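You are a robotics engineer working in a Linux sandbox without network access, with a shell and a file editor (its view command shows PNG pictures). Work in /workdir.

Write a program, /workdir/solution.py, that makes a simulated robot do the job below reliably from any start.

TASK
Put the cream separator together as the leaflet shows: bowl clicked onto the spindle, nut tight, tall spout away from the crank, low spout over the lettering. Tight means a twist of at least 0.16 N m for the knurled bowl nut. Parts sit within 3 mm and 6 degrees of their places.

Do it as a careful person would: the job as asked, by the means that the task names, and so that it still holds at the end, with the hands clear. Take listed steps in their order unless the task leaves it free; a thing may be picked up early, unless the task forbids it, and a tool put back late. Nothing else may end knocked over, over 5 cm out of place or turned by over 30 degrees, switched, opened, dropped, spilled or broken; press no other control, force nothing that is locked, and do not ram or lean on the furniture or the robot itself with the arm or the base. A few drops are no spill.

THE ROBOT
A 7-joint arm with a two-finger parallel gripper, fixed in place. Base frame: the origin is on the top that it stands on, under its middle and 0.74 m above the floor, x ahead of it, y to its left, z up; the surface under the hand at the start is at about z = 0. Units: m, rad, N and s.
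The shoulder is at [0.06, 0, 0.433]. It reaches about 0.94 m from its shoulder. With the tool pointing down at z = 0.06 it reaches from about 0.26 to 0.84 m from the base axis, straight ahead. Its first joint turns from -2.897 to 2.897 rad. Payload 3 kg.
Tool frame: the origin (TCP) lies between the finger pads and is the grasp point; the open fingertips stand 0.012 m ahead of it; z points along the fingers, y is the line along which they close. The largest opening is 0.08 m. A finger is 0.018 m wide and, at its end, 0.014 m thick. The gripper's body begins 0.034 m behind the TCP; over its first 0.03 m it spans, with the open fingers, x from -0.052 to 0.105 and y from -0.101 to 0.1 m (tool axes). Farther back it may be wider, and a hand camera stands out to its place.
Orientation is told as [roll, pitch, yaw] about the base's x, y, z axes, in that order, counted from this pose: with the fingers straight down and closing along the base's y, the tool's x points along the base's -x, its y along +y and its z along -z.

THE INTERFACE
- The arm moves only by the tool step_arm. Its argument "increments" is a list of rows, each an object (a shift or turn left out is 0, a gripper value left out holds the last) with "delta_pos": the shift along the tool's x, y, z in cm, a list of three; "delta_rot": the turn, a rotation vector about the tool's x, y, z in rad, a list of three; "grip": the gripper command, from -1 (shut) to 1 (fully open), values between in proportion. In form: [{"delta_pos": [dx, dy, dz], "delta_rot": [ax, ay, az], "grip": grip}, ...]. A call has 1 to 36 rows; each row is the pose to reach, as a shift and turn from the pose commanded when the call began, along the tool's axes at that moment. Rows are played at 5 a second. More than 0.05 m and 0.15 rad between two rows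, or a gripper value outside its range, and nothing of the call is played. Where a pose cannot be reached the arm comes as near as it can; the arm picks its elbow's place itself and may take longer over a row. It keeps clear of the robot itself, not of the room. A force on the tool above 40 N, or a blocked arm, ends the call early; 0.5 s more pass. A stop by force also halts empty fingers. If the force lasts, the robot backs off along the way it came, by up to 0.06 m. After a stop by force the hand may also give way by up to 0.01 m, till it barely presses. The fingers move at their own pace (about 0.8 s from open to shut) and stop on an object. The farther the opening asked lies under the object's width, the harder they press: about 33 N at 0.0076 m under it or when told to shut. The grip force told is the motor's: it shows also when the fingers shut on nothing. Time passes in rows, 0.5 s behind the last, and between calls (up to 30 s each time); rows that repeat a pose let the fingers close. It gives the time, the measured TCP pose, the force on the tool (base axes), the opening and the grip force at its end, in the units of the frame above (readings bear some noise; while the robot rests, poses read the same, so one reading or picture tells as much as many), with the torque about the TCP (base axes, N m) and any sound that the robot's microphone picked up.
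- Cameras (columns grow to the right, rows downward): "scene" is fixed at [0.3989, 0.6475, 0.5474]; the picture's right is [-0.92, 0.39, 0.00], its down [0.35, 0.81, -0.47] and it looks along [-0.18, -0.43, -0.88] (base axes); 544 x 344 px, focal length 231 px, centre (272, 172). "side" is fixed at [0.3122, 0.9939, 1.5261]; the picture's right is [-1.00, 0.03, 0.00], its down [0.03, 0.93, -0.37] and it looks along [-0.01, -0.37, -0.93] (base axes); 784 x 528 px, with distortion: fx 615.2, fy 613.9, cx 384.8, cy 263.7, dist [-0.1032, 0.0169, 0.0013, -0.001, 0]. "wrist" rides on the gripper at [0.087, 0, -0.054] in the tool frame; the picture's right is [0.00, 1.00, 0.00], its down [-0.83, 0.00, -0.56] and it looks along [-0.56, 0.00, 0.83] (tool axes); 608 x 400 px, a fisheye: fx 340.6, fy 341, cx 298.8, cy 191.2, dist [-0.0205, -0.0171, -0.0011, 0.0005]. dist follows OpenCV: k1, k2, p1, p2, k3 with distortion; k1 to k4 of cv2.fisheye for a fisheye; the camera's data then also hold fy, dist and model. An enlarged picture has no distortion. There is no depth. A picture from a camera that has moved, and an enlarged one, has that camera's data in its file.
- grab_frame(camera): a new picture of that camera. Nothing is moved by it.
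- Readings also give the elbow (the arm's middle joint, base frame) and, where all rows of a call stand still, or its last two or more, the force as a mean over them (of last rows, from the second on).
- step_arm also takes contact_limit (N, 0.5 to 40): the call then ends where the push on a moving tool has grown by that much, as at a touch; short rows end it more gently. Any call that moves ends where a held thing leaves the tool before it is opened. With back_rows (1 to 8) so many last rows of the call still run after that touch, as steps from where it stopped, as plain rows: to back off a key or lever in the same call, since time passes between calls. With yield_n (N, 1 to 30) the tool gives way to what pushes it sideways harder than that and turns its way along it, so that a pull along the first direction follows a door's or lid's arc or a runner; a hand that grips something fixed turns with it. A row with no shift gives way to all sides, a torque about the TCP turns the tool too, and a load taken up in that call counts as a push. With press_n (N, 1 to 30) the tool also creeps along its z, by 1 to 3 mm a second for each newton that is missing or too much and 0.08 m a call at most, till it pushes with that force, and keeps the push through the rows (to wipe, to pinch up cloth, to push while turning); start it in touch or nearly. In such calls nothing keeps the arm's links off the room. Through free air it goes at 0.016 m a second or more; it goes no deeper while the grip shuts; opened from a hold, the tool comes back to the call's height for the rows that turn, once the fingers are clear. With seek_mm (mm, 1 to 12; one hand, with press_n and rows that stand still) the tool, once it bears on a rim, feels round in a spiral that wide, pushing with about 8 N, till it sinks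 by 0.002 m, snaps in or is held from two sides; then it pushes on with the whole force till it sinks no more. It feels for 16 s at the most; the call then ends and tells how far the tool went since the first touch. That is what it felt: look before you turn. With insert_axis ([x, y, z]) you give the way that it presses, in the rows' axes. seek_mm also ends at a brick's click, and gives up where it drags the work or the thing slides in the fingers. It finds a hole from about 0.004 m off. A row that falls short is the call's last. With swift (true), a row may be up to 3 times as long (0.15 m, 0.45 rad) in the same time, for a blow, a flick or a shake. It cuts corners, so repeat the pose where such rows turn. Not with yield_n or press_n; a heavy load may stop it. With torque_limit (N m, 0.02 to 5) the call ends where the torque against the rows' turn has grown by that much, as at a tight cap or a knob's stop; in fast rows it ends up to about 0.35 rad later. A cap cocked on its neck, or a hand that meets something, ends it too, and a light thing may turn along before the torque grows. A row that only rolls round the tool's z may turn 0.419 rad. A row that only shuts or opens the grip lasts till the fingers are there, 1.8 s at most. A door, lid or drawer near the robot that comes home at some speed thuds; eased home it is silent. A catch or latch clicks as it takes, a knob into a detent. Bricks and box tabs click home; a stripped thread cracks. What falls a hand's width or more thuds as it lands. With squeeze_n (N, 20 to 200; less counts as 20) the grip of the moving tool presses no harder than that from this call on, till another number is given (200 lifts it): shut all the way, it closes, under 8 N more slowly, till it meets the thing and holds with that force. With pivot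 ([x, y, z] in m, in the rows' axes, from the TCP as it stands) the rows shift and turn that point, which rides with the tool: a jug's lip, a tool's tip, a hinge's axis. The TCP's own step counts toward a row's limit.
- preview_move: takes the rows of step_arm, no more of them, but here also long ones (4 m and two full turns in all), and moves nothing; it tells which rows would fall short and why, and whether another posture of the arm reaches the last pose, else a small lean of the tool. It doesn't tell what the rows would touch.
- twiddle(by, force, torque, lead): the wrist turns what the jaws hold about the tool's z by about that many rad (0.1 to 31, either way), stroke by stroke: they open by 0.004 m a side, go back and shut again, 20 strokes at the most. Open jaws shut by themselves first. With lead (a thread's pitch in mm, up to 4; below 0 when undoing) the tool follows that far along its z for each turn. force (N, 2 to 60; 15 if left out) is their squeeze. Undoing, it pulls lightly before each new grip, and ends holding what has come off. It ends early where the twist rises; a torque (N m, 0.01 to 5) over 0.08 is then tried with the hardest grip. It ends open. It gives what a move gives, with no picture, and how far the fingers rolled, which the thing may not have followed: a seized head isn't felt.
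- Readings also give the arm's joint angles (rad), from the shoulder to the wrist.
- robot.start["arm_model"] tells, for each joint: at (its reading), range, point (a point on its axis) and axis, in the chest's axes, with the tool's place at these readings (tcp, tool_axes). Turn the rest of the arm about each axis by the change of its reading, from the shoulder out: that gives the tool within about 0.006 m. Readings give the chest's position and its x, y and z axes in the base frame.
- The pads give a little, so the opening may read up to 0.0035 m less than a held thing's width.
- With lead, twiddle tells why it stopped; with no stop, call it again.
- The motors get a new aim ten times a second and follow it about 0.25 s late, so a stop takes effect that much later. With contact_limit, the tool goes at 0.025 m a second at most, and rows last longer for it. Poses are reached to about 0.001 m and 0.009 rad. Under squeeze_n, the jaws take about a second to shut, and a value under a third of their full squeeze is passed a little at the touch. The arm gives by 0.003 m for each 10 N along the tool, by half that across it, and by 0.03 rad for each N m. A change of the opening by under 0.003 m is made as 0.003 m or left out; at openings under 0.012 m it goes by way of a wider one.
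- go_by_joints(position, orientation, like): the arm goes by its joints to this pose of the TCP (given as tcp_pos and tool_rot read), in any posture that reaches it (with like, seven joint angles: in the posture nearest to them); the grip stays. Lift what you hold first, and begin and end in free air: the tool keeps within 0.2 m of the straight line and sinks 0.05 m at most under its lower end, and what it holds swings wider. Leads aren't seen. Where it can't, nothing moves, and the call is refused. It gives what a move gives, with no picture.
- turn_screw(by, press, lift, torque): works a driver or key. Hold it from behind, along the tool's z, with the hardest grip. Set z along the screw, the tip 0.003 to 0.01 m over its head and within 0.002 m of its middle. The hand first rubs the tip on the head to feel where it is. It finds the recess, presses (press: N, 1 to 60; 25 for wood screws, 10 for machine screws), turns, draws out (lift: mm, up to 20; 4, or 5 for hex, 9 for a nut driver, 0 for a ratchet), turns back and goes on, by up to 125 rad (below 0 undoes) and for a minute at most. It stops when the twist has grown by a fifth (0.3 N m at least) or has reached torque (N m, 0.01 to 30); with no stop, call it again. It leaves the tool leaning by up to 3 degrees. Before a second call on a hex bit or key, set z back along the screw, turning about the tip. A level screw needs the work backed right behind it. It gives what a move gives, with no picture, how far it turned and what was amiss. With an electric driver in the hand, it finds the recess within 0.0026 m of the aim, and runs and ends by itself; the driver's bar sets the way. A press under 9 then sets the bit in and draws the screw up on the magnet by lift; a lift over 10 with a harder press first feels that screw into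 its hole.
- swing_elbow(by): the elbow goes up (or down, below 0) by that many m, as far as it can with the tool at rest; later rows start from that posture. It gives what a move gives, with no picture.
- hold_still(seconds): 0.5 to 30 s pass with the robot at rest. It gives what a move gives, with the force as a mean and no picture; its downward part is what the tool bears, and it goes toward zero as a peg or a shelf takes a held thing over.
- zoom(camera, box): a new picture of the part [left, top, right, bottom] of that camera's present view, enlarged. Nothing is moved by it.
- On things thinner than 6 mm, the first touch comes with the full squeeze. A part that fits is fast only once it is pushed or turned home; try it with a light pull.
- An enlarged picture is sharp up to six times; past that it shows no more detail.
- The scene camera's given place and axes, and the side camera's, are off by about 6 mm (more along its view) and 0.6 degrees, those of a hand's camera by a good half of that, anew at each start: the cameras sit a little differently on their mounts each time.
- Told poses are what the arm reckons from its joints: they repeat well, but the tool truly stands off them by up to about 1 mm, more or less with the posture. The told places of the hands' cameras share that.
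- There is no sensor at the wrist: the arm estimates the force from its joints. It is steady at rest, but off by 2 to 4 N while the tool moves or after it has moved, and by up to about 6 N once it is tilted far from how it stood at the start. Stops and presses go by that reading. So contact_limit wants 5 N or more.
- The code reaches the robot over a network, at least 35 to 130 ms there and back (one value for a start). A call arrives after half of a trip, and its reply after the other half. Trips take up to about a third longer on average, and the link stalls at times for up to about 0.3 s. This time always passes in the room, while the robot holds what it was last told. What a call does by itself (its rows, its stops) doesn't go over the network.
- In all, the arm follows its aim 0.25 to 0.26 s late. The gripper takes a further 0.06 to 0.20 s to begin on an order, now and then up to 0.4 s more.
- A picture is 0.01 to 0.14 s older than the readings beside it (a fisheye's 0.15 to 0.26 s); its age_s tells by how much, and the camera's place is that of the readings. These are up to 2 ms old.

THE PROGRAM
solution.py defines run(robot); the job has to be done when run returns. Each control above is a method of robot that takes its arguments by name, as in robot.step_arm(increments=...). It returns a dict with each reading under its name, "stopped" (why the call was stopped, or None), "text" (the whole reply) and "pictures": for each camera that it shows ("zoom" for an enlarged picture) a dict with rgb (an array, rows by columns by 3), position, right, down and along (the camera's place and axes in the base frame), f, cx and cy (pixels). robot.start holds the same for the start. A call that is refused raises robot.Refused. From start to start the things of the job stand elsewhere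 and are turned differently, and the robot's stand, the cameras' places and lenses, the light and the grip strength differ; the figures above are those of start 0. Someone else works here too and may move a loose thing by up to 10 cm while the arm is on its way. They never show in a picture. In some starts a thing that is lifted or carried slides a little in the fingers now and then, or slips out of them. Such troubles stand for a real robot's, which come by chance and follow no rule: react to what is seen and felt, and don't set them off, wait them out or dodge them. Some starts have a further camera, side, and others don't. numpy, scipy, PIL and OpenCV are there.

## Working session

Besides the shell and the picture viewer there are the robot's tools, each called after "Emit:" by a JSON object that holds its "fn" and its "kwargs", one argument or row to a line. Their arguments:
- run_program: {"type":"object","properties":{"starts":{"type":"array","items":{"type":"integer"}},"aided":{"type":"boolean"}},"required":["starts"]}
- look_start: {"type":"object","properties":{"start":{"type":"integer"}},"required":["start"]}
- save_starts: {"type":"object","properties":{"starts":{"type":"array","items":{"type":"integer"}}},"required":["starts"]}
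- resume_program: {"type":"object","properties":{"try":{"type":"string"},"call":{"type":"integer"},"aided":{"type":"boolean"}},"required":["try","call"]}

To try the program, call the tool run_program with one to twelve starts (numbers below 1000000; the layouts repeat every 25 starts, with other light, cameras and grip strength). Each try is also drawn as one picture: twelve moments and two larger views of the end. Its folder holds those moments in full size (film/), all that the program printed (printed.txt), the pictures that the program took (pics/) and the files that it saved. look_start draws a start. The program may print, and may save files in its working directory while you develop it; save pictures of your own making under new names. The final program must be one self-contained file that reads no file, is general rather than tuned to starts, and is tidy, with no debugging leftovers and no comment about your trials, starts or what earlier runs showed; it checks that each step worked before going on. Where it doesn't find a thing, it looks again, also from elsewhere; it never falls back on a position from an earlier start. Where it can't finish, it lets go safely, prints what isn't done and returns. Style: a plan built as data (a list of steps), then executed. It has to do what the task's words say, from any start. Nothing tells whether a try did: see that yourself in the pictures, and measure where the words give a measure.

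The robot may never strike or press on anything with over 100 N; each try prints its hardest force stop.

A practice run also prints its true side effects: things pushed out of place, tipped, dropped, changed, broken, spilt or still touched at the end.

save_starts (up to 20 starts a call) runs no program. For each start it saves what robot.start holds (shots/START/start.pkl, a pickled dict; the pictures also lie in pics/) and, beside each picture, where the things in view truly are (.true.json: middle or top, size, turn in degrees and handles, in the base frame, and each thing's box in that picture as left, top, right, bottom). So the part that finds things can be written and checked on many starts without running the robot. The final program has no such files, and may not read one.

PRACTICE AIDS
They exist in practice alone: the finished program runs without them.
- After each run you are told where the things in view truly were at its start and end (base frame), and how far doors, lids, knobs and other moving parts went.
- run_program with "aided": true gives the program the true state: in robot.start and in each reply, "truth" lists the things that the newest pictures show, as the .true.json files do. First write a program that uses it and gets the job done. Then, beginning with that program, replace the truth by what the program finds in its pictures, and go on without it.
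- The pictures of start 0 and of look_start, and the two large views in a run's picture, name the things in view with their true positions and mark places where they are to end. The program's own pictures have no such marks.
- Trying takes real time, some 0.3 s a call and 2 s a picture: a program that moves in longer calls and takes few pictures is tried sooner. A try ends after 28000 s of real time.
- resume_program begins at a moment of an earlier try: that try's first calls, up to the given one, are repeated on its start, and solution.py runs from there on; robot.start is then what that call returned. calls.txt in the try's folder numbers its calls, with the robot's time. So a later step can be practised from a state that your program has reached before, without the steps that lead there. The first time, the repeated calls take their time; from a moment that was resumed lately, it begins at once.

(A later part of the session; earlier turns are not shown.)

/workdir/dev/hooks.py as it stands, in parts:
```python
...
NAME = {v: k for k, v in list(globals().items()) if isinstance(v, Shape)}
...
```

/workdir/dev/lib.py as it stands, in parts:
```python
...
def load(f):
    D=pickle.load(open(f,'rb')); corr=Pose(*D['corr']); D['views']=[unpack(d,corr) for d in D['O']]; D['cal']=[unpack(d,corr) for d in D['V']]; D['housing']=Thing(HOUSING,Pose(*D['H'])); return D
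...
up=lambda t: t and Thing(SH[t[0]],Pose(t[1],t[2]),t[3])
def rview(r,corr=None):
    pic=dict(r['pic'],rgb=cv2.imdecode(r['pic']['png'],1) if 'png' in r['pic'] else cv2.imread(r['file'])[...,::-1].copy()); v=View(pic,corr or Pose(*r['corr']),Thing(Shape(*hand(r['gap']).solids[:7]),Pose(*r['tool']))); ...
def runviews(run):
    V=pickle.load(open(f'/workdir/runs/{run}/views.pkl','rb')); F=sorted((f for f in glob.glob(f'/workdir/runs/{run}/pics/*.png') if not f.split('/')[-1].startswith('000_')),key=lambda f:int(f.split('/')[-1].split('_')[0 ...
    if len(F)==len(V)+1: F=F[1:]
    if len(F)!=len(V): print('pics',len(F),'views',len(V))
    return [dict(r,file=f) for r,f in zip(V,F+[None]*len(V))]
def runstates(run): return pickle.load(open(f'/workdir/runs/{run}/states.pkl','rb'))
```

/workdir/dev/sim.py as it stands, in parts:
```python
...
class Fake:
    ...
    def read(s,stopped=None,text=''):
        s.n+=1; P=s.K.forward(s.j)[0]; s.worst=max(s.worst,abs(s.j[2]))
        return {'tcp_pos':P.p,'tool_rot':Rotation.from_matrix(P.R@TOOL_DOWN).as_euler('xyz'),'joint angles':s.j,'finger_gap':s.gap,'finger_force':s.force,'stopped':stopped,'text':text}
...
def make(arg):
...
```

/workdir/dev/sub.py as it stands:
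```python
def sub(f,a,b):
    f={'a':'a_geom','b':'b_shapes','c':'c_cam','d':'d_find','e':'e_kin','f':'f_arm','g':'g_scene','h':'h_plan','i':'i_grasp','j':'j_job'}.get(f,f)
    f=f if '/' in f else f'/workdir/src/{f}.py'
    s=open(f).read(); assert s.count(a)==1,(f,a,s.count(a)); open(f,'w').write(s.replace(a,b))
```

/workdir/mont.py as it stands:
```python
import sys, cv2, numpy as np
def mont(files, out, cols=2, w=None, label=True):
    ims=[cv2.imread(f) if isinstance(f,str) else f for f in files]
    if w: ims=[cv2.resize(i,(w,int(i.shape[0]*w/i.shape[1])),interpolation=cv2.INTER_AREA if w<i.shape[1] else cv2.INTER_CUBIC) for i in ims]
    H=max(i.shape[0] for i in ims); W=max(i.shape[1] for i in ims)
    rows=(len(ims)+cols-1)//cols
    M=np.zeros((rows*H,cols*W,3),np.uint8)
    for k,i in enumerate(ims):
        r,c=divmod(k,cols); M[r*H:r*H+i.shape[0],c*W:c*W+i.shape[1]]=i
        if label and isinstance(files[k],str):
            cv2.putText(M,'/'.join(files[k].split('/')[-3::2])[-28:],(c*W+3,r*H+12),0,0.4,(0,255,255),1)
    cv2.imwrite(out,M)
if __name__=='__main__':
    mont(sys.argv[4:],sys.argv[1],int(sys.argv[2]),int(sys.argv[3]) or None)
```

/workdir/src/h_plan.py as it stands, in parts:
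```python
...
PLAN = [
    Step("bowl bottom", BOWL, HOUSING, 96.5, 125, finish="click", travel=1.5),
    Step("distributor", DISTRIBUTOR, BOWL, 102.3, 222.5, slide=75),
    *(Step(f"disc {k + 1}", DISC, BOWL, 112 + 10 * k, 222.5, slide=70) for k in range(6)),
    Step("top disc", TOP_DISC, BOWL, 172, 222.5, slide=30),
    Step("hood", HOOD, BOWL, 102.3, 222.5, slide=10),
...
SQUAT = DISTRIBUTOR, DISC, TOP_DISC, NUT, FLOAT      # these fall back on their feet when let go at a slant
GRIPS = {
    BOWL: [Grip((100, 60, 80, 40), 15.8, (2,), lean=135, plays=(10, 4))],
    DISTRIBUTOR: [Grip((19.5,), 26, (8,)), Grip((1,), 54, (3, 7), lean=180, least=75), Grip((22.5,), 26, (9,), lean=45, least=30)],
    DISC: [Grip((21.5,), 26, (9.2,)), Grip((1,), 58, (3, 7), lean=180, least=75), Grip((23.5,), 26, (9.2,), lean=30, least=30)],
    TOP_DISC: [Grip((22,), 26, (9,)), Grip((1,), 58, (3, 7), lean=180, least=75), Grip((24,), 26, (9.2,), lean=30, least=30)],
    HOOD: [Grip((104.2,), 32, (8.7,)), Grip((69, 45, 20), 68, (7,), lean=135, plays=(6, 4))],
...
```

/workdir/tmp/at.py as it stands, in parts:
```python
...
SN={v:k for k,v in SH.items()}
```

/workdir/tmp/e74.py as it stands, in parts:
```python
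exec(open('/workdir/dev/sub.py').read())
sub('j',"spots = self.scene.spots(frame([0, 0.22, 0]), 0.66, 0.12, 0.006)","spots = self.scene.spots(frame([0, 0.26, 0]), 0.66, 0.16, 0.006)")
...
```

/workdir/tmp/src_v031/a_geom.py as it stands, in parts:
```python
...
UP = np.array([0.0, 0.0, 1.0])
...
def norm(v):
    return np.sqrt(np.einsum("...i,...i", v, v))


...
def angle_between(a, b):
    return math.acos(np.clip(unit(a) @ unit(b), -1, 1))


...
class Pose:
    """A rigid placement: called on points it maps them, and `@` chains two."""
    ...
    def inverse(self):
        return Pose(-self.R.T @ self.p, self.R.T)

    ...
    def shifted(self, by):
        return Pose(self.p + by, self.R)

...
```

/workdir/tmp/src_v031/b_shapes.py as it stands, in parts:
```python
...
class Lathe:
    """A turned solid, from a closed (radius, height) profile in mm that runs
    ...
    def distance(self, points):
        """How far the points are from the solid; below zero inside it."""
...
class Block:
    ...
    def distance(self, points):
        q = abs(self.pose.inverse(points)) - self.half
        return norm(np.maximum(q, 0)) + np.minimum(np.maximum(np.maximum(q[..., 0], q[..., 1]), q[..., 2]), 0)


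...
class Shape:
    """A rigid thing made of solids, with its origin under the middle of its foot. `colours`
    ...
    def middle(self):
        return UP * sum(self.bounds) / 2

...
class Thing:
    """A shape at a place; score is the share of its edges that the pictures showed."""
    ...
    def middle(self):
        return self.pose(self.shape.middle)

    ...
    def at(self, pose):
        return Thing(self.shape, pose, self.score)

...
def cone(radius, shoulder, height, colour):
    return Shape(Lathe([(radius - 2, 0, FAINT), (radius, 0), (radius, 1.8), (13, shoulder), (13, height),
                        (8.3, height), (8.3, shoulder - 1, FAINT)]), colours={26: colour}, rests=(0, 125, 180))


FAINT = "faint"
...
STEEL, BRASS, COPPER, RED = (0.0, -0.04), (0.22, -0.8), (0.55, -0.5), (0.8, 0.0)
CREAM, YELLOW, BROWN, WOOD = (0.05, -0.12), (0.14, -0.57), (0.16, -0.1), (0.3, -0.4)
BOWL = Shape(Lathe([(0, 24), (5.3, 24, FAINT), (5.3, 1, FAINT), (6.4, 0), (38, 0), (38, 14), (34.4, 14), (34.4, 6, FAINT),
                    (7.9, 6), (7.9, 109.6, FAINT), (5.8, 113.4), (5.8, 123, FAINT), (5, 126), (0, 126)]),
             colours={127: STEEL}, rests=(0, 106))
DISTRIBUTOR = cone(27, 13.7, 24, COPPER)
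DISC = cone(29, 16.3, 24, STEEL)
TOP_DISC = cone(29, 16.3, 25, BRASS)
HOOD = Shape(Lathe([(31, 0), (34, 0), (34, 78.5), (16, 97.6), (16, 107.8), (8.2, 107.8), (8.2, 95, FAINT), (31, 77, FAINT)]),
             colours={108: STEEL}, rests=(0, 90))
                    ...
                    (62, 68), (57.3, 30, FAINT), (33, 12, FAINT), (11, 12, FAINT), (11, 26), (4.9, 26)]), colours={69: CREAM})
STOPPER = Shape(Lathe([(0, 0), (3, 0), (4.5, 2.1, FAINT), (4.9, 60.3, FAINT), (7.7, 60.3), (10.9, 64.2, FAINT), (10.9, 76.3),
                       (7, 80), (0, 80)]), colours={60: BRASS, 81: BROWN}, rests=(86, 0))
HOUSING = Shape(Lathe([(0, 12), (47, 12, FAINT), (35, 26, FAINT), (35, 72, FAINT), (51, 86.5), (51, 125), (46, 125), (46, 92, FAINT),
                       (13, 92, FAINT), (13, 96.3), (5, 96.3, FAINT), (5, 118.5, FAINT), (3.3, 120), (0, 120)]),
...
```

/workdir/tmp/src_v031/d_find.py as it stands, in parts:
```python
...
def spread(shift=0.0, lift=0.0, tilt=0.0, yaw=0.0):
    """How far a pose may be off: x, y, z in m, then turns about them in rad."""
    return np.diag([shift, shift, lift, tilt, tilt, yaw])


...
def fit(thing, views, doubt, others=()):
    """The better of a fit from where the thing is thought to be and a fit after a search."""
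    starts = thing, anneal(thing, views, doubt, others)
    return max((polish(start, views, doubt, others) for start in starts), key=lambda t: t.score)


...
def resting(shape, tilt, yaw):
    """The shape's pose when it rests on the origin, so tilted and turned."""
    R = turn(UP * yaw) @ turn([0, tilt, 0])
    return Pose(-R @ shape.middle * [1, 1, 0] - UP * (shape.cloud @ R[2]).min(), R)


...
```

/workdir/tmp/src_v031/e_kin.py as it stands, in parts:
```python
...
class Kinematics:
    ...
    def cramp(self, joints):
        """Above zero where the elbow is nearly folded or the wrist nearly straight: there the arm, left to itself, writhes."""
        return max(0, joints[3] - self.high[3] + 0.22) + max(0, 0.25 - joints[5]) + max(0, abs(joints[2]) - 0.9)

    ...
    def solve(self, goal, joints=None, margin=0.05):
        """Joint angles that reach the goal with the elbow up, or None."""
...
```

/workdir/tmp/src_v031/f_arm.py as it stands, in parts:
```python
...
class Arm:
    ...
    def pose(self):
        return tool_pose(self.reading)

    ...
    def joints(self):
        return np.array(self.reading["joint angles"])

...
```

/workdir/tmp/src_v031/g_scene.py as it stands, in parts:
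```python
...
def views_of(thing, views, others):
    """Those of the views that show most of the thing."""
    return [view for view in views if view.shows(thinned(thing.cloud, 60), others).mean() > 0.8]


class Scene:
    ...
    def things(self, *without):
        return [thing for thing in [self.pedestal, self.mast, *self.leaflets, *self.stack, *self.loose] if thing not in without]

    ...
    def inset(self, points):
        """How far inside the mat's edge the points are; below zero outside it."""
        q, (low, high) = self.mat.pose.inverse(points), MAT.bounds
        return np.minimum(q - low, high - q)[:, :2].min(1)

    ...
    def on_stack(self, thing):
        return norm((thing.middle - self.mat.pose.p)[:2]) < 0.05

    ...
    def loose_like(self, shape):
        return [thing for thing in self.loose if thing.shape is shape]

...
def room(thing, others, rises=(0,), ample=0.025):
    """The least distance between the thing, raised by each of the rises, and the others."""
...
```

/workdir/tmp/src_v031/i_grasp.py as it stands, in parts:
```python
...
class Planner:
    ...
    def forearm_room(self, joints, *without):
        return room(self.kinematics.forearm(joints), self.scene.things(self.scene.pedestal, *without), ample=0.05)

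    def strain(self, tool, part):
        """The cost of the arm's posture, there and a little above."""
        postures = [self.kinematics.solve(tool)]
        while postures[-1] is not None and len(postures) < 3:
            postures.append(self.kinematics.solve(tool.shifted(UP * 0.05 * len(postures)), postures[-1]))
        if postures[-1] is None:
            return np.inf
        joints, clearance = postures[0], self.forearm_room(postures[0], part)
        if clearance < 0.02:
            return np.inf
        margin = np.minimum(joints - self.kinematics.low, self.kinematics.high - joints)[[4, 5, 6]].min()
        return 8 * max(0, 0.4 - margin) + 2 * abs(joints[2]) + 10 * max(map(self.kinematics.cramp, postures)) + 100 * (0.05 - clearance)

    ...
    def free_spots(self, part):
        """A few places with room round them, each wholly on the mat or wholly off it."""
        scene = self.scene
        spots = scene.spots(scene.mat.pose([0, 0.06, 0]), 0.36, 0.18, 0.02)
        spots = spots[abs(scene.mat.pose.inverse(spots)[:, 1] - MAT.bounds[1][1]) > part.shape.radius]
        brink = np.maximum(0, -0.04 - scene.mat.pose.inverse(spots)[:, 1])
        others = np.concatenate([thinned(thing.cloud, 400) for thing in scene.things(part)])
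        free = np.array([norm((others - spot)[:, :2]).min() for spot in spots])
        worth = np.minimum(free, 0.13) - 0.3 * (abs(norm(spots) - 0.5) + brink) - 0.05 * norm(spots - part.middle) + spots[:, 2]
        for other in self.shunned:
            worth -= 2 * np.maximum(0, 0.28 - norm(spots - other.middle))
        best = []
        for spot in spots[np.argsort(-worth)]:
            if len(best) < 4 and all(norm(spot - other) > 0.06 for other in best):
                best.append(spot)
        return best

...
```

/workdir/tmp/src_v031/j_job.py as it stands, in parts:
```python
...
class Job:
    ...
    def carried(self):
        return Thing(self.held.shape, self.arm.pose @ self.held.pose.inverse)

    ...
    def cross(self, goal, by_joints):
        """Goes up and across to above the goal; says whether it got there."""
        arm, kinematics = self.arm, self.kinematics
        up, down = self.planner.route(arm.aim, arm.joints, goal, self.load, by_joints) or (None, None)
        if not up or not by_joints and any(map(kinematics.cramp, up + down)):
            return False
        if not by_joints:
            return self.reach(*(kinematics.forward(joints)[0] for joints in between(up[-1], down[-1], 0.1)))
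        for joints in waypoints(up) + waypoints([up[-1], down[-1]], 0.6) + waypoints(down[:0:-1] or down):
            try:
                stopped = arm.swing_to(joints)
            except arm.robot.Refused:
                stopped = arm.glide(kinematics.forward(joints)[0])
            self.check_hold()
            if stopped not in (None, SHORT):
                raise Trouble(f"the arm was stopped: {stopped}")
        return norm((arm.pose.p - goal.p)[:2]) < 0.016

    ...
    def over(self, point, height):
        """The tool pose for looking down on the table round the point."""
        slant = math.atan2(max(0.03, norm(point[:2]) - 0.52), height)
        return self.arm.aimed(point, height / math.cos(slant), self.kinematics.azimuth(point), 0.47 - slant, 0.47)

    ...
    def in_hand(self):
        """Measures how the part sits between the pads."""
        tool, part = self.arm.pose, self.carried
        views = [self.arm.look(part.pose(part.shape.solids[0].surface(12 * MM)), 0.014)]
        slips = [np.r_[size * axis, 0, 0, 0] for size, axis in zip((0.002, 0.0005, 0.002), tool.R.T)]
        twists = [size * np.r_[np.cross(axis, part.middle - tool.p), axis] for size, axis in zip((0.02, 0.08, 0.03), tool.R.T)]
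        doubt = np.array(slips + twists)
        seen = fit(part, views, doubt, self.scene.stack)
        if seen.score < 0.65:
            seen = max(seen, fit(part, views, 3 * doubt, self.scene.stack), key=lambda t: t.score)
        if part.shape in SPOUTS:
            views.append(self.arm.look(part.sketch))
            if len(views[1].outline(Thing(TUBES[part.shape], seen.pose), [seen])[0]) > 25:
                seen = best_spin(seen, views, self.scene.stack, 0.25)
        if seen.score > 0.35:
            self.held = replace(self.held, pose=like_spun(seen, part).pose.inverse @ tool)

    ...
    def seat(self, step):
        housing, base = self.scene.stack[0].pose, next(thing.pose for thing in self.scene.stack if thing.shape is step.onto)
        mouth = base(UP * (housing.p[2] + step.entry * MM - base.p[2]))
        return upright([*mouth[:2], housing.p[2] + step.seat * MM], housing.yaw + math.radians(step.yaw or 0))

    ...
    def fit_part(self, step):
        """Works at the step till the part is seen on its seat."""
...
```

View /workdir/tmp/m.png

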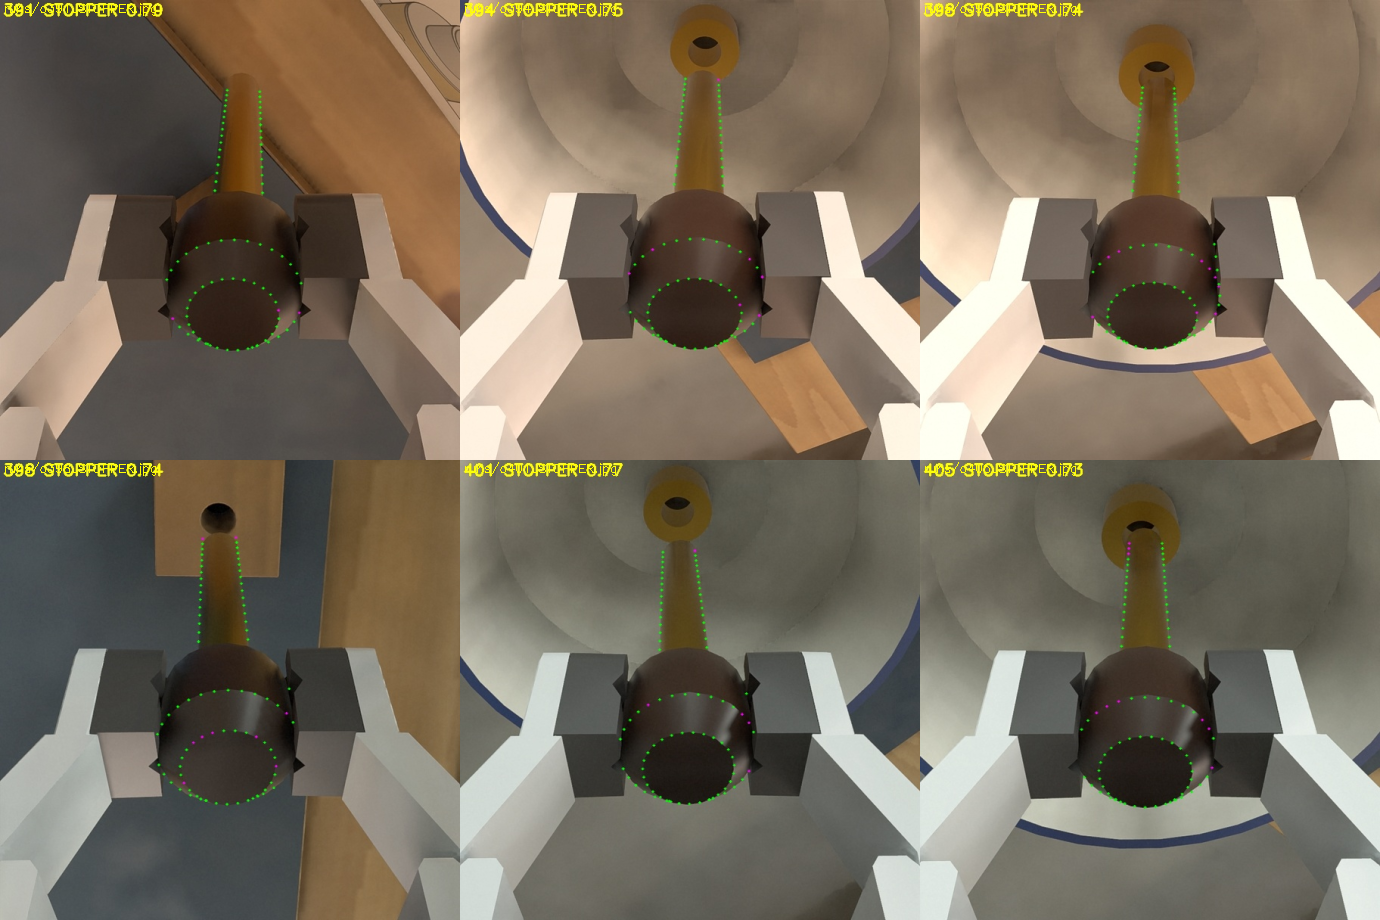

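```bash
cd /workdir; export OMP_NUM_THREADS=1; sed -n 1,75p src/b_shapes.py; sed -n 20,80p dev/lib.py
```

```text
# ---------------------------------------------------------------- solids

class Lathe:
    """A turned solid, from a closed (radius, height) profile in mm that runs
    outward along the underside and back along the top. A third entry marks a
    corner that is too faint to look for."""

    def __init__(self, profile, pose=Pose()):
        self.faint = [len(corner) > 2 or corner[0] == 0 for corner in profile]
        self.corners = np.array([corner[:2] for corner in profile]) * MM
        self.sides = [(a, b) for a, b in zip(self.corners, np.roll(self.corners, -1, 0)) if a[0] + b[0] > 0]
        self.pose = pose

    @staticmethod
    def ring(radius, height, count):
        angles = (np.arange(count) + 0.5) * math.tau / count
        spokes = np.c_[np.cos(angles), np.sin(angles), np.zeros(count)]
        return radius * spokes + height * UP, np.cross(UP, spokes)

    def edges(self, eye):
        """Points and tangents on the creases, and on the outline as seen from eye."""
        eye = self.pose.inverse(eye)
        lines = [self.ring(r, z, int(330 * math.sqrt(r))) for (r, z), faint in zip(self.corners, self.faint) if not faint]
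        for a, b in self.sides:
            dr, dz = b - a
            graze = (dz * a[0] + dr * (eye[2] - a[1])) / (dz * norm(eye[:2]) + 1e-9) if dz > 2 * MM else 1
            if abs(graze) < 0.97:
                count = max(2, int(norm(b - a) / (3 * MM)))
                along = a + np.outer((np.arange(count) + 0.5) / count, b - a)
                for side in (-1, 1):
                    plane = np.array([heading(bearing(eye) + side * math.acos(graze)), UP])
                    lines.append((along @ plane, np.tile(unit(b - a) @ plane, (count, 1))))
        if not lines:
            return np.zeros((0, 3)), np.zeros((0, 3))
        points, tangents = map(np.concatenate, zip(*lines))
        return self.pose(points), tangents @ self.pose.R.T

    def surface(self, spacing):
        rings = [self.ring(r, z, 1 + int(math.tau * r / spacing))[0]
                 for a, b in self.sides for r, z in np.linspace(a, b, 1 + int(norm(b - a) / spacing), endpoint=False)]
        return self.pose(np.concatenate(rings))

    def hides(self, points, eye):
        back = self.pose.inverse
        p = back(points)
        d = unit(back(eye) - p)
        (r0, z0), (r1, z1) = (np.array(ends).T[:, :, None] for ends in zip(*self.sides))
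        flat = abs(z1 - z0) < 1e-5
        t = (z0 - p[:, 2]) / (d[:, 2] + 1e-12)
        r = np.hypot(p[:, 0] + t * d[:, 0], p[:, 1] + t * d[:, 1])
        hit = flat & (t > MM / 2) & ((r - r0) * (r - r1) < 0)
        slope = (r1 - r0) / np.where(flat, 1, z1 - z0)
        wall = r0 + slope * (p[:, 2] - z0)
        a = (d[:, :2] ** 2).sum(1) - (slope * d[:, 2]) ** 2 + 1e-12
        b = (p[:, :2] * d[:, :2]).sum(1) - wall * slope * d[:, 2]
        root = b * b - a * ((p[:, :2] ** 2).sum(1) - wall ** 2)
        for side in (-1, 1):
            t = (side * np.sqrt(np.maximum(root, 0)) - b) / a
            z = p[:, 2] + t * d[:, 2]
            hit |= ~flat & (root > 1e-12) & (t > MM / 2) & ((z - z0) * (z - z1) < 0)
        return hit.any(0)

    def distance(self, points):
        """How far the points are from the solid; below zero inside it."""
        p = self.pose.inverse(points)
        q = np.stack([norm(p[..., :2]), p[..., 2]], -1)
        gap, inside = np.inf, False
        for a, b in self.sides:
            along = np.clip((q - a) @ (b - a) / ((b - a) @ (b - a)), 0, 1)
            gap = np.minimum(gap, norm(q - a - along[..., None] * (b - a)))
            if a[1] != b[1]:
                wall = a[0] + (q[..., 1] - a[1]) * (b[0] - a[0]) / (b[1] - a[1])
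                inside ^= ((a[1] > q[..., 1]) != (b[1] > q[..., 1])) & (q[..., 0] < wall)
    x=np.array(x,float)
    for st in steps:
        f=lambda x: rate(Thing(make(x),pose),vs,others,tolerance=max(st*0.5,0.25)*MM)
        best=f(x)
        for it in range(4):
            imp=False
            for i in range(len(x)):
                for d in (-st,st):
                    y=x.copy(); y[i]+=d; s=f(y)
                    if s>best+1e-4: best,x,imp=s,y,True
            if not imp: break
    print(np.round(x,1),round(best,3)); return x
NAMES={'copper distributor':DISTRIBUTOR,'skimming disc':DISC,'brass top disc':TOP_DISC,'bowl hood':HOOD,'tall milk spout':TALL_SPOUT,'low cream spout':LOW_SPOUT,'float chamber':CHAMBER,'copper float':FLOAT,'milk tank':TANK,'tank stopper':STOPPER,'bowl bottom':BOWL,'nut':NUT,'holder':HOLDER,'leaflet':LEAFLET,'housing':HOUSING}
NAME={v:k for k,v in NAMES.items()}
def centre(t): return t.pose(t.shape.middle+[0.029 if t.shape in (TALL_SPOUT,LOW_SPOUT) else 0,0,0])
def vs_truth(t,truth):
    c=[x for x in truth if x['name']==NAME[t.shape]]
    if not c: return None
    x=min(c,key=lambda x:norm(np.array(x['centre'])-centre(t)))
    return (centre(t)-x['centre'])*1000,math.degrees(t.pose.tilt)-x['tilt']
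def unpack(d,corr):
    v=View(d['pic'],corr,Thing(Shape(*hand(0.08).solids[:6]),Pose(*d['tool']))); v.rgb=d['pic']['rgb']; return v
def load(f):
    D=pickle.load(open(f,'rb')); corr=Pose(*D['corr']); D['views']=[unpack(d,corr) for d in D['O']]; D['cal']=[unpack(d,corr) for d in D['V']]; D['housing']=Thing(HOUSING,Pose(*D['H'])); return D
SH={k:v for k,v in list(globals().items()) if isinstance(v,Shape)}
up=lambda t: t and Thing(SH[t[0]],Pose(t[1],t[2]),t[3])
def rview(r,corr=None):
    pic=dict(r['pic'],rgb=cv2.imdecode(r['pic']['png'],1) if 'png' in r['pic'] else cv2.imread(r['file'])[...,::-1].copy()); v=View(pic,corr or Pose(*r['corr']),Thing(Shape(*hand(r['gap']).solids[:7]),Pose(*r['tool']))); v.rgb=pic['rgb']; v.rec=r; return v
def runviews(run):
    V=pickle.load(open(f'/workdir/runs/{run}/views.pkl','rb')); F=sorted((f for f in glob.glob(f'/workdir/runs/{run}/pics/*.png') if not f.split('/')[-1].startswith('000_')),key=lambda f:int(f.split('/')[-1].split('_')[0]))
    if len(F)==len(V)+1: F=F[1:]
    if len(F)!=len(V): print('pics',len(F),'views',len(V))
    return [dict(r,file=f) for r,f in zip(V,F+[None]*len(V))]
def runstates(run): return pickle.load(open(f'/workdir/runs/{run}/states.pkl','rb'))
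```

```bash
cd /workdir; export OMP_NUM_THREADS=1; cat > tmp/t06.py <<'E'
exec(open('/workdir/dev/lib.py').read())
import os
data=[]
for d in sorted(glob.glob('/workdir/runs/02[78]_*')+glob.glob('/workdir/runs/030_*')):
    run=os.path.basename(d)
    for r in runviews(run):
        for f in r.get('fits',[]):
            if f['who']=='in_hand' and f['result'][0]=='STOPPER' and r['truth'] and r['file'] and f['result'][3]>0.6:
                x=[x for x in r['truth'] if x['name']=='tank stopper']
                if x: data.append((run,r,f,x[0]))
print(len(data), data[0][3])
pickle.dump(data,open('/workdir/tmp/stopper_data.pkl','wb'))
def mk(p): return Shape(Lathe(p+[(4.9, 60.3, FAINT), (7.7, 60.3), (10.9, 64.2, FAINT), (10.9, 76.3),(7, 80), (0, 80)]), colours={60: BRASS, 81: BROWN}, rests=(86, 0))
variants={'old':mk([(0, 0), (3, 0), (4.5, 2.1, FAINT)]),'edge':mk([(0, 0), (3, 0), (4.5, 2.1)]),'edge3':mk([(0, 0), (3, 0), (4.6, 3)])}
E={k:[] for k in variants}
for run,r,f,x in data:
    v=rview(r); tool=Pose(*r['tool']); p=up(f['prior']); lean=math.degrees(angle_between(tool.axis,-p.pose.axis))
    if lean>25: continue
    s=f'{run} {r["call"]} lean {lean:.0f} tt {x["tilt"]}'
    for k,sh in variants.items():
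        t=fit(Thing(sh,p.pose),[v],f['doubt'],[up(o) for o in f['others']])
        e=((t.middle-x['centre'])*1000)@tool.R; E[k].append(e); s+=f' | {np.round(e,1)} t{math.degrees(t.pose.tilt):.1f}'
    print(s)
for k in E: print(k,np.mean(E[k],0),np.std(E[k],0))
E
python3 tmp/t06.py 2>&1 | cut -c1-200
```

```text
66 {'name': 'tank stopper', 'centre': [0.059, 0.388, 0.057], 'size': [0.022, 0.022, 0.08], 'yaw': -100.0, 'tilt': 81, 'foot_top_z': [0.038, 0.076]}
027_start4 444 lean 0 tt 1 | [ 1.4 -0.1 -1.3] t0.5 | [ 1.  -0.2 -1.3] t0.3 | [ 1.1 -0.1 -1.2] t0.3
027_start4 453 lean 1 tt 1 | [ 1.8 -0.9 -1.1] t0.5 | [ 1.2 -0.9 -1.1] t0.5 | [ 1.4 -0.9 -1.1] t0.1
027_start4 457 lean 1 tt 0 | [ 1.9 -0.4 -0.1] t1.3 | [ 1.5 -0.4 -0.1] t0.5 | [ 1.6 -0.4 -0. ] t0.9
027_start5 395 lean 15 tt 0 | [ 3.2  0.2 -0.7] t2.0 | [ 0.9  0.5 -0.2] t0.7 | [ 1.2  0.4 -0.3] t0.6
027_start5 398 lean 13 tt 2 | [2.  0.  0.1] t0.0 | [-0.5 -0.1  0.9] t1.4 | [-0.1  0.   0.8] t1.1
027_start5 402 lean 13 tt 0 | [ 2.5  0.8 -0.7] t2.0 | [ 3.   0.8 -0.9] t2.2 | [-0.2  0.9  0.1] t0.7
030_start28 446 lean 15 tt 0 | [ 3.1  0.6 -0.9] t2.2 | [ 0.7  0.5 -0.5] t0.2 | [ 1.   0.5 -0.6] t0.4
030_start28 449 lean 14 tt 2 | [0.9 0.4 0.4] t0.8 | [-0.3  0.4  0.5] t1.7 | [-0.1  0.4  0.5] t1.5
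030_start28 453 lean 15 tt 1 | [ 2.1  0.9 -0.1] t1.1 | [ 3.8  0.9 -0.6] t1.9 | [0.7 1.  0.2] t0.5
030_start44 534 lean 15 tt 0 | [ 2.8 -0.4 -2. ] t2.3 | [-0.  -0.2 -1.3] t0.9 | [ 0.8 -0.3 -1.7] t0.9
030_start44 543 lean 14 tt 2 | [ 0.8 -0.4 -0.4] t1.3 | [ 0.2 -0.4 -0.3] t1.6 | [ 0.5 -0.5 -0.3] t1.5
030_start44 545 lean 16 tt 1 | [ 0.8 -0.5 -0.1] t0.6 | [ 0.4 -0.5 -0. ] t0.8 | [ 0.5 -0.5 -0. ] t0.6
old [ 1.931  0.013 -0.582] [0.823 0.537 0.656]
edge [ 0.992  0.018 -0.417] [1.216 0.53  0.664]
edge3 [ 0.694  0.053 -0.305] [0.576 0.583 0.707]
```

```bash
cd /workdir; export OMP_NUM_THREADS=1; cat > tmp/t07.py <<'E'
exec(open('/workdir/dev/lib.py').read())
data=pickle.load(open('/workdir/tmp/stopper_data.pkl','rb'))
def mk(p): return Shape(Lathe(p+[(4.9, 60.3, FAINT), (7.7, 60.3), (10.9, 64.2, FAINT), (10.9, 76.3),(7, 80), (0, 80)]), colours={60: BRASS, 81: BROWN}, rests=(86, 0))
variants={'old':mk([(0, 0), (3, 0), (4.5, 2.1, FAINT)]),'4.6,3':mk([(0, 0), (3, 0), (4.6, 3)]),'4.6,2.6':mk([(0, 0), (3, 0), (4.6, 2.6)]),'4.5,3':mk([(0, 0), (3, 0), (4.5, 3)]),'4.7,3':mk([(0, 0), (3, 0), (4.7, 3)]),'4.6,3.5':mk([(0, 0), (3, 0), (4.6, 3.5)])}
E={(k,g):[] for k in variants for g in (0,1)}
for run,r,f,x in data:
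    v=rview(r); tool=Pose(*r['tool']); p=up(f['prior']); lean=math.degrees(angle_between(tool.axis,-p.pose.axis))
    for k,sh in variants.items():
        t=fit(Thing(sh,p.pose),[v],f['doubt'],[up(o) for o in f['others']])
        e=((t.middle-x['centre'])*1000)@tool.R; E[k,int(lean>25)].append(np.r_[e,t.score*10])
for k in sorted(E,key=lambda k:k[1]): print(k,len(E[k]),np.mean(E[k],0),np.std(E[k],0))
E
python3 tmp/t07.py 2>&1 | cut -c1-200
```

```text
('old', 0) 12 [ 1.931  0.013 -0.582  7.577] [0.823 0.537 0.656 0.305]
('4.6,3', 0) 12 [ 0.694  0.053 -0.305  6.546] [0.576 0.583 0.707 0.29 ]
('4.6,2.6', 0) 12 [ 0.8    0.034 -0.346  6.615] [0.882 0.559 0.696 0.3  ]
('4.5,3', 0) 12 [ 1.033  0.041 -0.391  6.588] [1.101 0.555 0.647 0.269]
('4.7,3', 0) 12 [ 0.579  0.043 -0.272  6.663] [0.577 0.579 0.693 0.34 ]
('4.6,3.5', 0) 12 [ 1.155  0.031 -0.426  6.69 ] [0.854 0.539 0.712 0.28 ]
('old', 1) 54 [ 0.818 -0.128 -0.182  7.028] [0.821 0.506 0.737 0.505]
('4.6,3', 1) 54 [ 0.821 -0.129 -0.143  6.643] [0.783 0.51  0.838 0.578]
('4.6,2.6', 1) 54 [ 0.89  -0.131 -0.208  6.706] [0.771 0.508 0.787 0.603]
('4.5,3', 1) 54 [ 0.872 -0.136 -0.228  6.537] [0.839 0.512 0.801 0.622]
('4.7,3', 1) 54 [ 0.824 -0.133 -0.177  6.713] [0.721 0.51  0.856 0.584]
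('4.6,3.5', 1) 54 [ 0.879 -0.13  -0.201  6.529] [0.78  0.511 0.82  0.607]
```

```bash
cd /workdir; export OMP_NUM_THREADS=1; cat > tmp/t08.py <<'E'
exec(open('/workdir/dev/lib.py').read())
import os
def mk(p): return Shape(Lathe(p+[(4.9, 60.3, FAINT), (7.7, 60.3), (10.9, 64.2, FAINT), (10.9, 76.3),(7, 80), (0, 80)]), colours={60: BRASS, 81: BROWN}, rests=(86, 0))
variants={'old':mk([(0, 0), (3, 0), (4.5, 2.1, FAINT)]),'4.7,3':mk([(0, 0), (3, 0), (4.7, 3)])}
for d in sorted(glob.glob('/workdir/runs/031_*')+glob.glob('/workdir/runs/030_*')):
    run=os.path.basename(d); st=runstates(run)[0]; V=[r for r in runviews(run) if r['call']<=st['calls']]
    s=[up(t) for t in st['loose'] if t[0]=='STOPPER']
    if not s: print(run,'none'); continue
    s=s[0]; others=[up(t) for t in st['loose']+st['stack'] if t[0]!='STOPPER']
    vs=views_of(s,[rview(r) for r in V[-7:]],others)
    out=[fit(Thing(sh,s.pose),vs,spread(0.002,0.003,0.08,0.05),others).score for sh in variants.values()] if vs else []
    ins=[(r,f) for r in runviews(run) for f in r.get('fits',[]) if f['who']=='inspect' and f['result'][0]=='STOPPER' and f['result'][3]>0.45][:1]
    o2=[fit(Thing(sh,up(f['prior']).pose),[rview(r)],f['doubt'],[up(o) for o in f['others']]).score for r,f in ins for sh in variants.values()]
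    print(run,f'{s.score:.2f} tilt {math.degrees(s.pose.tilt):.0f}',len(vs),np.round(out,2),np.round(o2,2))
E
python3 tmp/t08.py 2>&1 | cut -c1-200
```

```text
030_start25 0.62 tilt 105 2 [0.62 0.57] [0.68 0.66]
030_start26 0.55 tilt 85 3 [0.55 0.53] [0.71 0.66]
030_start28 0.57 tilt 0 2 [0.59 0.56] [0.82 0.79]
030_start35 0.54 tilt 81 2 [0.54 0.52] [0.64 0.59]
030_start36 0.58 tilt 83 2 [0.58 0.54] [0.72 0.69]
030_start39 0.51 tilt 84 3 [0.51 0.47] []
030_start40 0.54 tilt 84 2 [0.54 0.5 ] []
030_start41 0.60 tilt 83 3 [0.6  0.56] [0.72 0.65]
030_start42 0.55 tilt 98 3 [0.56 0.51] [0.68 0.62]
030_start43 0.60 tilt 104 2 [0.59 0.54] [0.71 0.65]
030_start44 0.61 tilt 0 1 [0.59 0.58] [0.75 0.72]
030_start62 0.55 tilt 86 3 [0.55 0.53] [0.73 0.69]
031_start20 0.55 tilt 0 2 [0.59 0.56] [0.77 0.73]
031_start21 0.56 tilt 100 3 [0.58 0.56] [0.7  0.66]
031_start22 0.49 tilt 76 2 [0.48 0.49] []
031_start23 0.56 tilt 84 3 [0.55 0.54] [0.69 0.63]
031_start24 0.61 tilt 0 3 [0.6 0.6] [0.73 0.75]
031_start51 0.53 tilt 85 3 [0.53 0.5 ] [0.73 0.69]
031_start56 0.47 tilt 86 2 [0.48 0.45] [0.65 0.62]
031_start58 0.52 tilt 85 3 [0.52 0.48] [0.78 0.74]
031_start64 0.41 tilt 88 3 [0.41 0.39] []
031_start65 0.51 tilt 85 2 [0.53 0.47] [0.68 0.65]
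031_start68 0.59 tilt 104 2 [0.59 0.56] [0.77 0.74]
031_start69 0.55 tilt 0 2 [0.54 0.55] []
```

```bash
cd /workdir; export OMP_NUM_THREADS=1; sed -n 118,150p src/b_shapes.py; cat tmp/s74.py; cat dev/sub.py
```

```text
        return np.maximum(super().distance(points), 6 * MM - norm(self.pose.inverse(points)[..., :2]))


class Shape:
    """A rigid thing made of solids, with its origin under the middle of its foot. `colours`
    maps heights (mm) to the colour below them; `rests` are the tilts (degrees) it can lie at."""

    def __init__(self, *solids, colours=None, rests=(0,)):
        self.solids, self.colours, self.rests = solids, colours or {}, np.radians(rests)
        self.round = len(solids) == 1 and isinstance(solids[0], Lathe)

    @cached_property
    def cloud(self):
        points = np.concatenate([solid.surface(5 * MM if self.radius < 0.12 else 9 * MM) for solid in self.solids])
        return points[self.distance(points) < MM / 2]

    @cached_property
    def sketch(self):
        """Fewer points than the cloud, but with all corners."""
        return np.concatenate([solid.surface(12 * MM) for solid in self.solids])

    @cached_property
    def bounds(self):
        return self.sketch.min(0), self.sketch.max(0)

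    @cached_property
    def middle(self):
        return UP * sum(self.bounds) / 2

    @cached_property
    def radius(self):
        return norm(self.sketch - self.middle).max()

exec(open('/workdir/tmp/at.py').read())
RUNS={0: '030_start25', 1: '030_start26', 14: '030_start39', 16: '030_start41', 17: '030_start42', 3: '030_start28', 8: '028_start33', 9: '028_start34', 6: '028_start31', 7: '028_start32', 10: '030_start35', 11: '030_start36', 12: '030_start62', 2: '027_start2', 4: '027_start4', 5: '027_start5', 13: '028_start38', 15: '030_start40', 18: '030_start43', 19: '030_start44'}
def settle(sc,shape,xy,yaw,tilts):
    best=None
    for tilt in np.radians(tilts):
        t=Thing(shape,resting(shape,tilt,yaw).shifted(np.r_[xy,0])); c=t.cloud
        t=t.shifted(UP*(np.where(sc.inset(c)>0,0.01,0)-c[:,2]).max())
        if best is None or t.middle[2]<best.middle[2]: best=t
    return best
def sample(L,seed):
    rng=np.random.default_rng(seed); job,rob=make(RUNS[L]); sc=job.scene; sc.loose=sc.loose_like(HOLDER)
    while True:
        xy=sc.mat.pose([rng.uniform(.12,.26),rng.uniform(.09,.185),0])[:2]
        t=settle(sc,STOPPER,xy,rng.uniform(0,math.tau),np.arange(72,110,1.0))
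        if room(t,sc.things())>0.0005: break
    sc.loose.append(squared_up(t)); return job,rob
if sys.argv[0].endswith('s74.py'):
  for seed in range(int(sys.argv[1]),int(sys.argv[2])):
    L=(1,8,12,18,19,2,7,14,5,0,16,10,6,17)[seed%14]; job,rob=sample(L,seed); sc=job.scene; P=job.planner; t=sc.loose[-1]; t0=time.time(); r=[]
    for K in (11,16):
        while len(sc.stack)<=K: s=PLAN[len(sc.stack)-1]; sc.stack.append(Thing(s.shape,job.seat(s)))
        c,h=cheapest([(h.cost,h) for h in holds_on(t)],lambda h,l:(P.pick_cost(t,h,l),h),8); r.append(f"{c:.0f}g{GRIPS[STOPPER].index(h.grip)}" if h else 'none')
    if r==['none','none']: r.append('shove' if P.shove(t) else 'FAIL')
    print(seed,L,np.round(sc.mat.pose.inverse(t.middle)[:2]*1000),round(math.degrees(t.pose.tilt)),round(math.degrees(wrap(bearing(t.pose.axis)-sc.mat.pose.yaw))),r,round(time.time()-t0),flush=True)
def sub(f,a,b):
    f={'a':'a_geom','b':'b_shapes','c':'c_cam','d':'d_find','e':'e_kin','f':'f_arm','g':'g_scene','h':'h_plan','i':'i_grasp','j':'j_job'}.get(f,f)
    f=f if '/' in f else f'/workdir/src/{f}.py'
    s=open(f).read(); assert s.count(a)==1,(f,a,s.count(a)); open(f,'w').write(s.replace(a,b))
```

```bash
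cd /workdir; export OMP_NUM_THREADS=1; cat > tmp/e1.py <<'E'
exec(open('/workdir/dev/sub.py').read())
sub('b','''STOPPER = Shape(Lathe([(0, 0), (3, 0), (4.5, 2.1, FAINT), (4.9, 60.3, FAINT), (7.7, 60.3), (10.9, 64.2, FAINT), (10.9, 76.3),
                       (7, 80), (0, 80)]), colours={60: BRASS, 81: BROWN}, rests=(86, 0))
''','''KNOB = [(4.9, 60.3, FAINT), (7.7, 60.3), (10.9, 64.2, FAINT), (10.9, 76.3), (7, 80), (0, 80)]
STOPPER = Shape(Lathe([(0, 0), (3, 0), (4.5, 2.1, FAINT), *KNOB]), colours={60: BRASS, 81: BROWN}, rests=(86, 0))
CLOSE_UP = {STOPPER: Shape(Lathe([(0, 0), (3, 0), (4.7, 3), *KNOB]))}      # with the edges that show only in the hand
''')
sub('j','''        tool, part = self.arm.pose, self.carried
        views =''','''        tool, part = self.arm.pose, Thing(CLOSE_UP.get(self.held.shape, self.held.shape), self.carried.pose)
        views =''')
sub('e','max(0, 0.25 - joints[5]) + max(0, abs(joints[2]) - 0.9)','max(0, 0.25 - joints[5]) + 5 * max(0, abs(joints[2]) - 0.9)')
sub('i','''        joints, clearance = postures[0], self.forearm_room(postures[0], part)
''','''        joints, clearance = postures[0], min(self.forearm_room(posture, part) + 0.006 * k for k, posture in enumerate(postures))
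''')
sub('i','''        for other in self.shunned:
            worth -= 2 * np.maximum(0, 0.28 - norm(spots - other.middle))
''','''        for other in (*self.shunned, scene.mast, *scene.leaflets):
            worth -= (2 if other in self.shunned else 0.4) * np.maximum(0, 0.28 - norm((spots - other.middle)[:, :2]))
''')
sub('j','''            except arm.robot.Refused:
                stopped = arm.glide''','''            except arm.robot.Refused:
                if kinematics.cramp(joints) > 0.3:
                    return False
                stopped = arm.glide''')
E
python3 tmp/e1.py
cat > dev/stress.py <<'E'
# stress.py A B [names]: one step with its part tossed at random; perfect perception
__name__='x'
exec(open('/workdir/tmp/at.py').read())
RUNS={0: '030_start25', 1: '031_start51', 14: '031_start64', 16: '030_start41', 17: '030_start42', 3: '030_start28', 8: '031_start58', 9: '028_start34', 6: '031_start56', 7: '028_start32', 10: '030_start35', 11: '030_start36', 12: '030_start62', 2: '027_start2', 4: '027_start4', 5: '027_start5', 13: '028_start38', 15: '031_start65', 18: '031_start68', 19: '031_start69',20:'031_start20',21:'031_start21',22:'031_start22',23:'031_start23',24:'031_start24'}
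def settle(sc,shape,xy,yaw,tilt0):
    best=None
    for tilt in tilt0+np.radians(np.arange(-16,17,1.0)):
        t=Thing(shape,resting(shape,abs(tilt) if tilt<math.pi else math.tau-tilt,yaw).shifted(np.r_[xy,0])); c=t.cloud
        t=t.shifted(UP*(np.where(sc.inset(c)>0,0.01,0)-c[:,2]).max())
        if best is None or t.middle[2]<best.middle[2]-1e-5: best=t
    return best
def sample(seed,ks=None):
    rng=np.random.default_rng(seed); L=int(rng.integers(25)); job,rob=make(RUNS[L]); sc=job.scene
    K=int(rng.choice(ks or [0,0,1,1,2,4,7,8,9,9,10,11,12,13,14,15,16,16]))
    for s in PLAN[:K]:
        if sc.loose_like(s.shape): sc.loose.remove(sc.loose_like(s.shape)[0])
        sc.stack.append(Thing(s.shape,job.seat(s)))
    shape=PLAN[K].shape
    for old in sc.loose_like(shape)[1:]:   # the tossed one must be the next
        pass
    old=sc.loose_like(shape)[0]; sc.loose.remove(old)
    tilt=rng.choice(shape.rests if shape is not STOPPER else shape.rests[:1])
    if shape in (DISC,TOP_DISC,DISTRIBUTOR,BOWL,HOOD) and tilt==0 and rng.random()<0.6: tilt=rng.choice(shape.rests[1:])
    while True:
        xy=(old.middle+(sc.mat.pose.p-old.middle)*rng.uniform(0,1)**2)[:2]+rng.normal(0,0.07,2)
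        q=sc.mat.pose.inverse(np.r_[xy,0])
        if not (abs(q[0])<0.55 and -0.22<q[1]<0.3): continue
        t=settle(sc,shape,xy,rng.uniform(0,math.tau),tilt)
        if room(t,sc.things())>0.0005 and not sc.on_stack(t) and min(o.distance(t.cloud).min() for o in sc.things())>0 and not any(norm((o.middle-t.middle)[:2])<0.03 for o in sc.things()): break
    t.score=0.95; sc.loose.append(t)
    if shape is DISC:
        keep=sc.loose_like(DISC)
        for d in keep:
            if d is not t: d.shape=OTHER_DISC
    f=sc.mat.pose; rob.j=job.kinematics.solve(job.over(t.middle*[1,1,0],0.46))
    if rob.j is None or job.planner.forearm_room(rob.j)<0.02: rob.j=job.kinematics.solve(job.over(f.p+[0.1,0.1,0],0.5))
    job.arm.reading=rob.read(); job.arm.aim=job.arm.pose
    return job,rob,L,K,t
OTHER_DISC=cone(29,16.3,24,STEEL); GRIPS[OTHER_DISC]=GRIPS[DISC]; NAME[OTHER_DISC]='odisc'; SN[OTHER_DISC]='ODISC'; SQUAT+=(OTHER_DISC,)
if sys.argv[0].endswith('stress.py'):
  import io,contextlib,signal
  def alarm(*a): raise TimeoutError
  signal.signal(signal.SIGALRM,alarm)
  seeds=range(int(sys.argv[1]),int(sys.argv[2])) if ',' not in sys.argv[1] else [int(s) for s in sys.argv[1].split(',') if s]
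  for seed in seeds:
    try: job,rob,L,K,t=sample(seed)
    except IndexError: continue
    sc=job.scene; t0=time.time(); out=io.StringIO(); res='ok'; signal.alarm(400)
    try:
        with contextlib.redirect_stdout(out): job.fit_part(PLAN[K])
    except Trouble: res='FAIL'
    except TimeoutError: res='TIMEOUT'
    except Exception as e: res='ERROR '+repr(e)
    signal.alarm(0)
    msgs=Counter(l.split(': ')[1][:22] for l in out.getvalue().split('\n') if ': ' in l)
    print(seed,res,'L%d'%L,PLAN[K].name,np.round(sc.mat.pose.inverse(t.middle)[:2]*1000),'t%d'%round(math.degrees(t.pose.tilt)),' '.join(job.log[:7]),dict(msgs) or '','j3 %.1f'%rob.worst,'%ds'%round(time.time()-t0),flush=True)
E
(timeout 1500 python3 dev/stress.py 0 100 > tmp/st_a.txt 2>&1 &); (timeout 1500 python3 dev/stress.py 100 200 > tmp/st_b.txt 2>&1 &); sleep 560; cat tmp/st_a.txt tmp/st_b.txt | cut -c1-200
```

```text
0 ok L21 tall spout [-398.  136.] t74 t74g0/59  j3 0.1 6s
1 ok L11 hood [-157.   24.] t90 t90g1/15 t90g1/47  j3 0.1 8s
2 ok L20 disc 1 [ -74. -217.] t0   j3 0.1 6s
3 ok L20 bowl bottom [-140.   18.] t0   j3 0.1 3s
4 ok L18 stopper [164. 131.] t84 t84g6/30 t86g0/41  j3 0.1 65s
5 ok L16 float [ 380. -166.] t0   j3 0.1 15s
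6 ok L11 hood [-136.  -55.] t90 t90g1/33  j3 0.1 1s
7 ok L23 tall spout [-124.  111.] t74 t74g0/59  j3 0.1 8s
8 ERROR AttributeError("'NoneType' object has no attribute 'within'") L17 disc 3 [50. 98.] t180 t180g1/45 t125g1/35  j3 0.2 60s
9 ok L10 tank [440.  94.] t0   j3 0.1 1s
10 ok L19 stopper [217. 166.] t84 t84g6/41  j3 0.1 3s
11 FAIL L3 distributor [-417.  -98.] t180 t180g1/45 t125g1/24 t125g1/24 t125g1/24 t125g1/10 t125g1/24 t125g1/24  j3 0.1 271s
12 ERROR AttributeError("'NoneType' object has no attribute 'within'") L15 disc 1 [ 198. -133.] t180 t180g1/30 t125g1/38  j3 0.1 49s
13 ok L22 tank [  39. -123.] t0   j3 0.1 12s
100 ok L19 tank [217. -34.] t0   j3 0.1 2s
101 ok L7 stopper [163.  61.] t84 t84g6/45  j3 0.1 4s
102 ok L11 distributor [-139.  -46.] t123 t0low cg0/0 t0low cg0/0 t0low cg0/0 t0bowl g0/15 aside24/17 t123g1/17 aside12/3  j3 0.7 172s
103 ERROR AttributeError("'NoneType' object has no attribute 'within'") L13 disc 3 [-165.  -14.] t141 t0bowl g0/15 t141g1/31 t125g1/38  j3 0.2 104s
104 ok L17 tank [ 141. -163.] t0   j3 0.1 0s
105 ok L6 tall spout [-323.   95.] t74 t74g1/58  j3 0.1 11s
106 ok L13 stopper [145.  97.] t84 t84g1/24 t86g0/41  j3 0.1 26s
107 ok L2 tall spout [-409.   90.] t74 t74g0/61  j3 0.1 4s
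108 ok L0 tank [434. 155.] t2   j3 0.1 1s
109 ok L13 hood [-140.    2.] t0   j3 0.1 1s
110 ok L14 stopper [ 90. -61.] t84 t84g3/45 t86g0/41  j3 0.0 100s
111 ok L11 distributor [-456. -104.] t180 t180g1/30 t125g1/35  j3 0.3 55s
```

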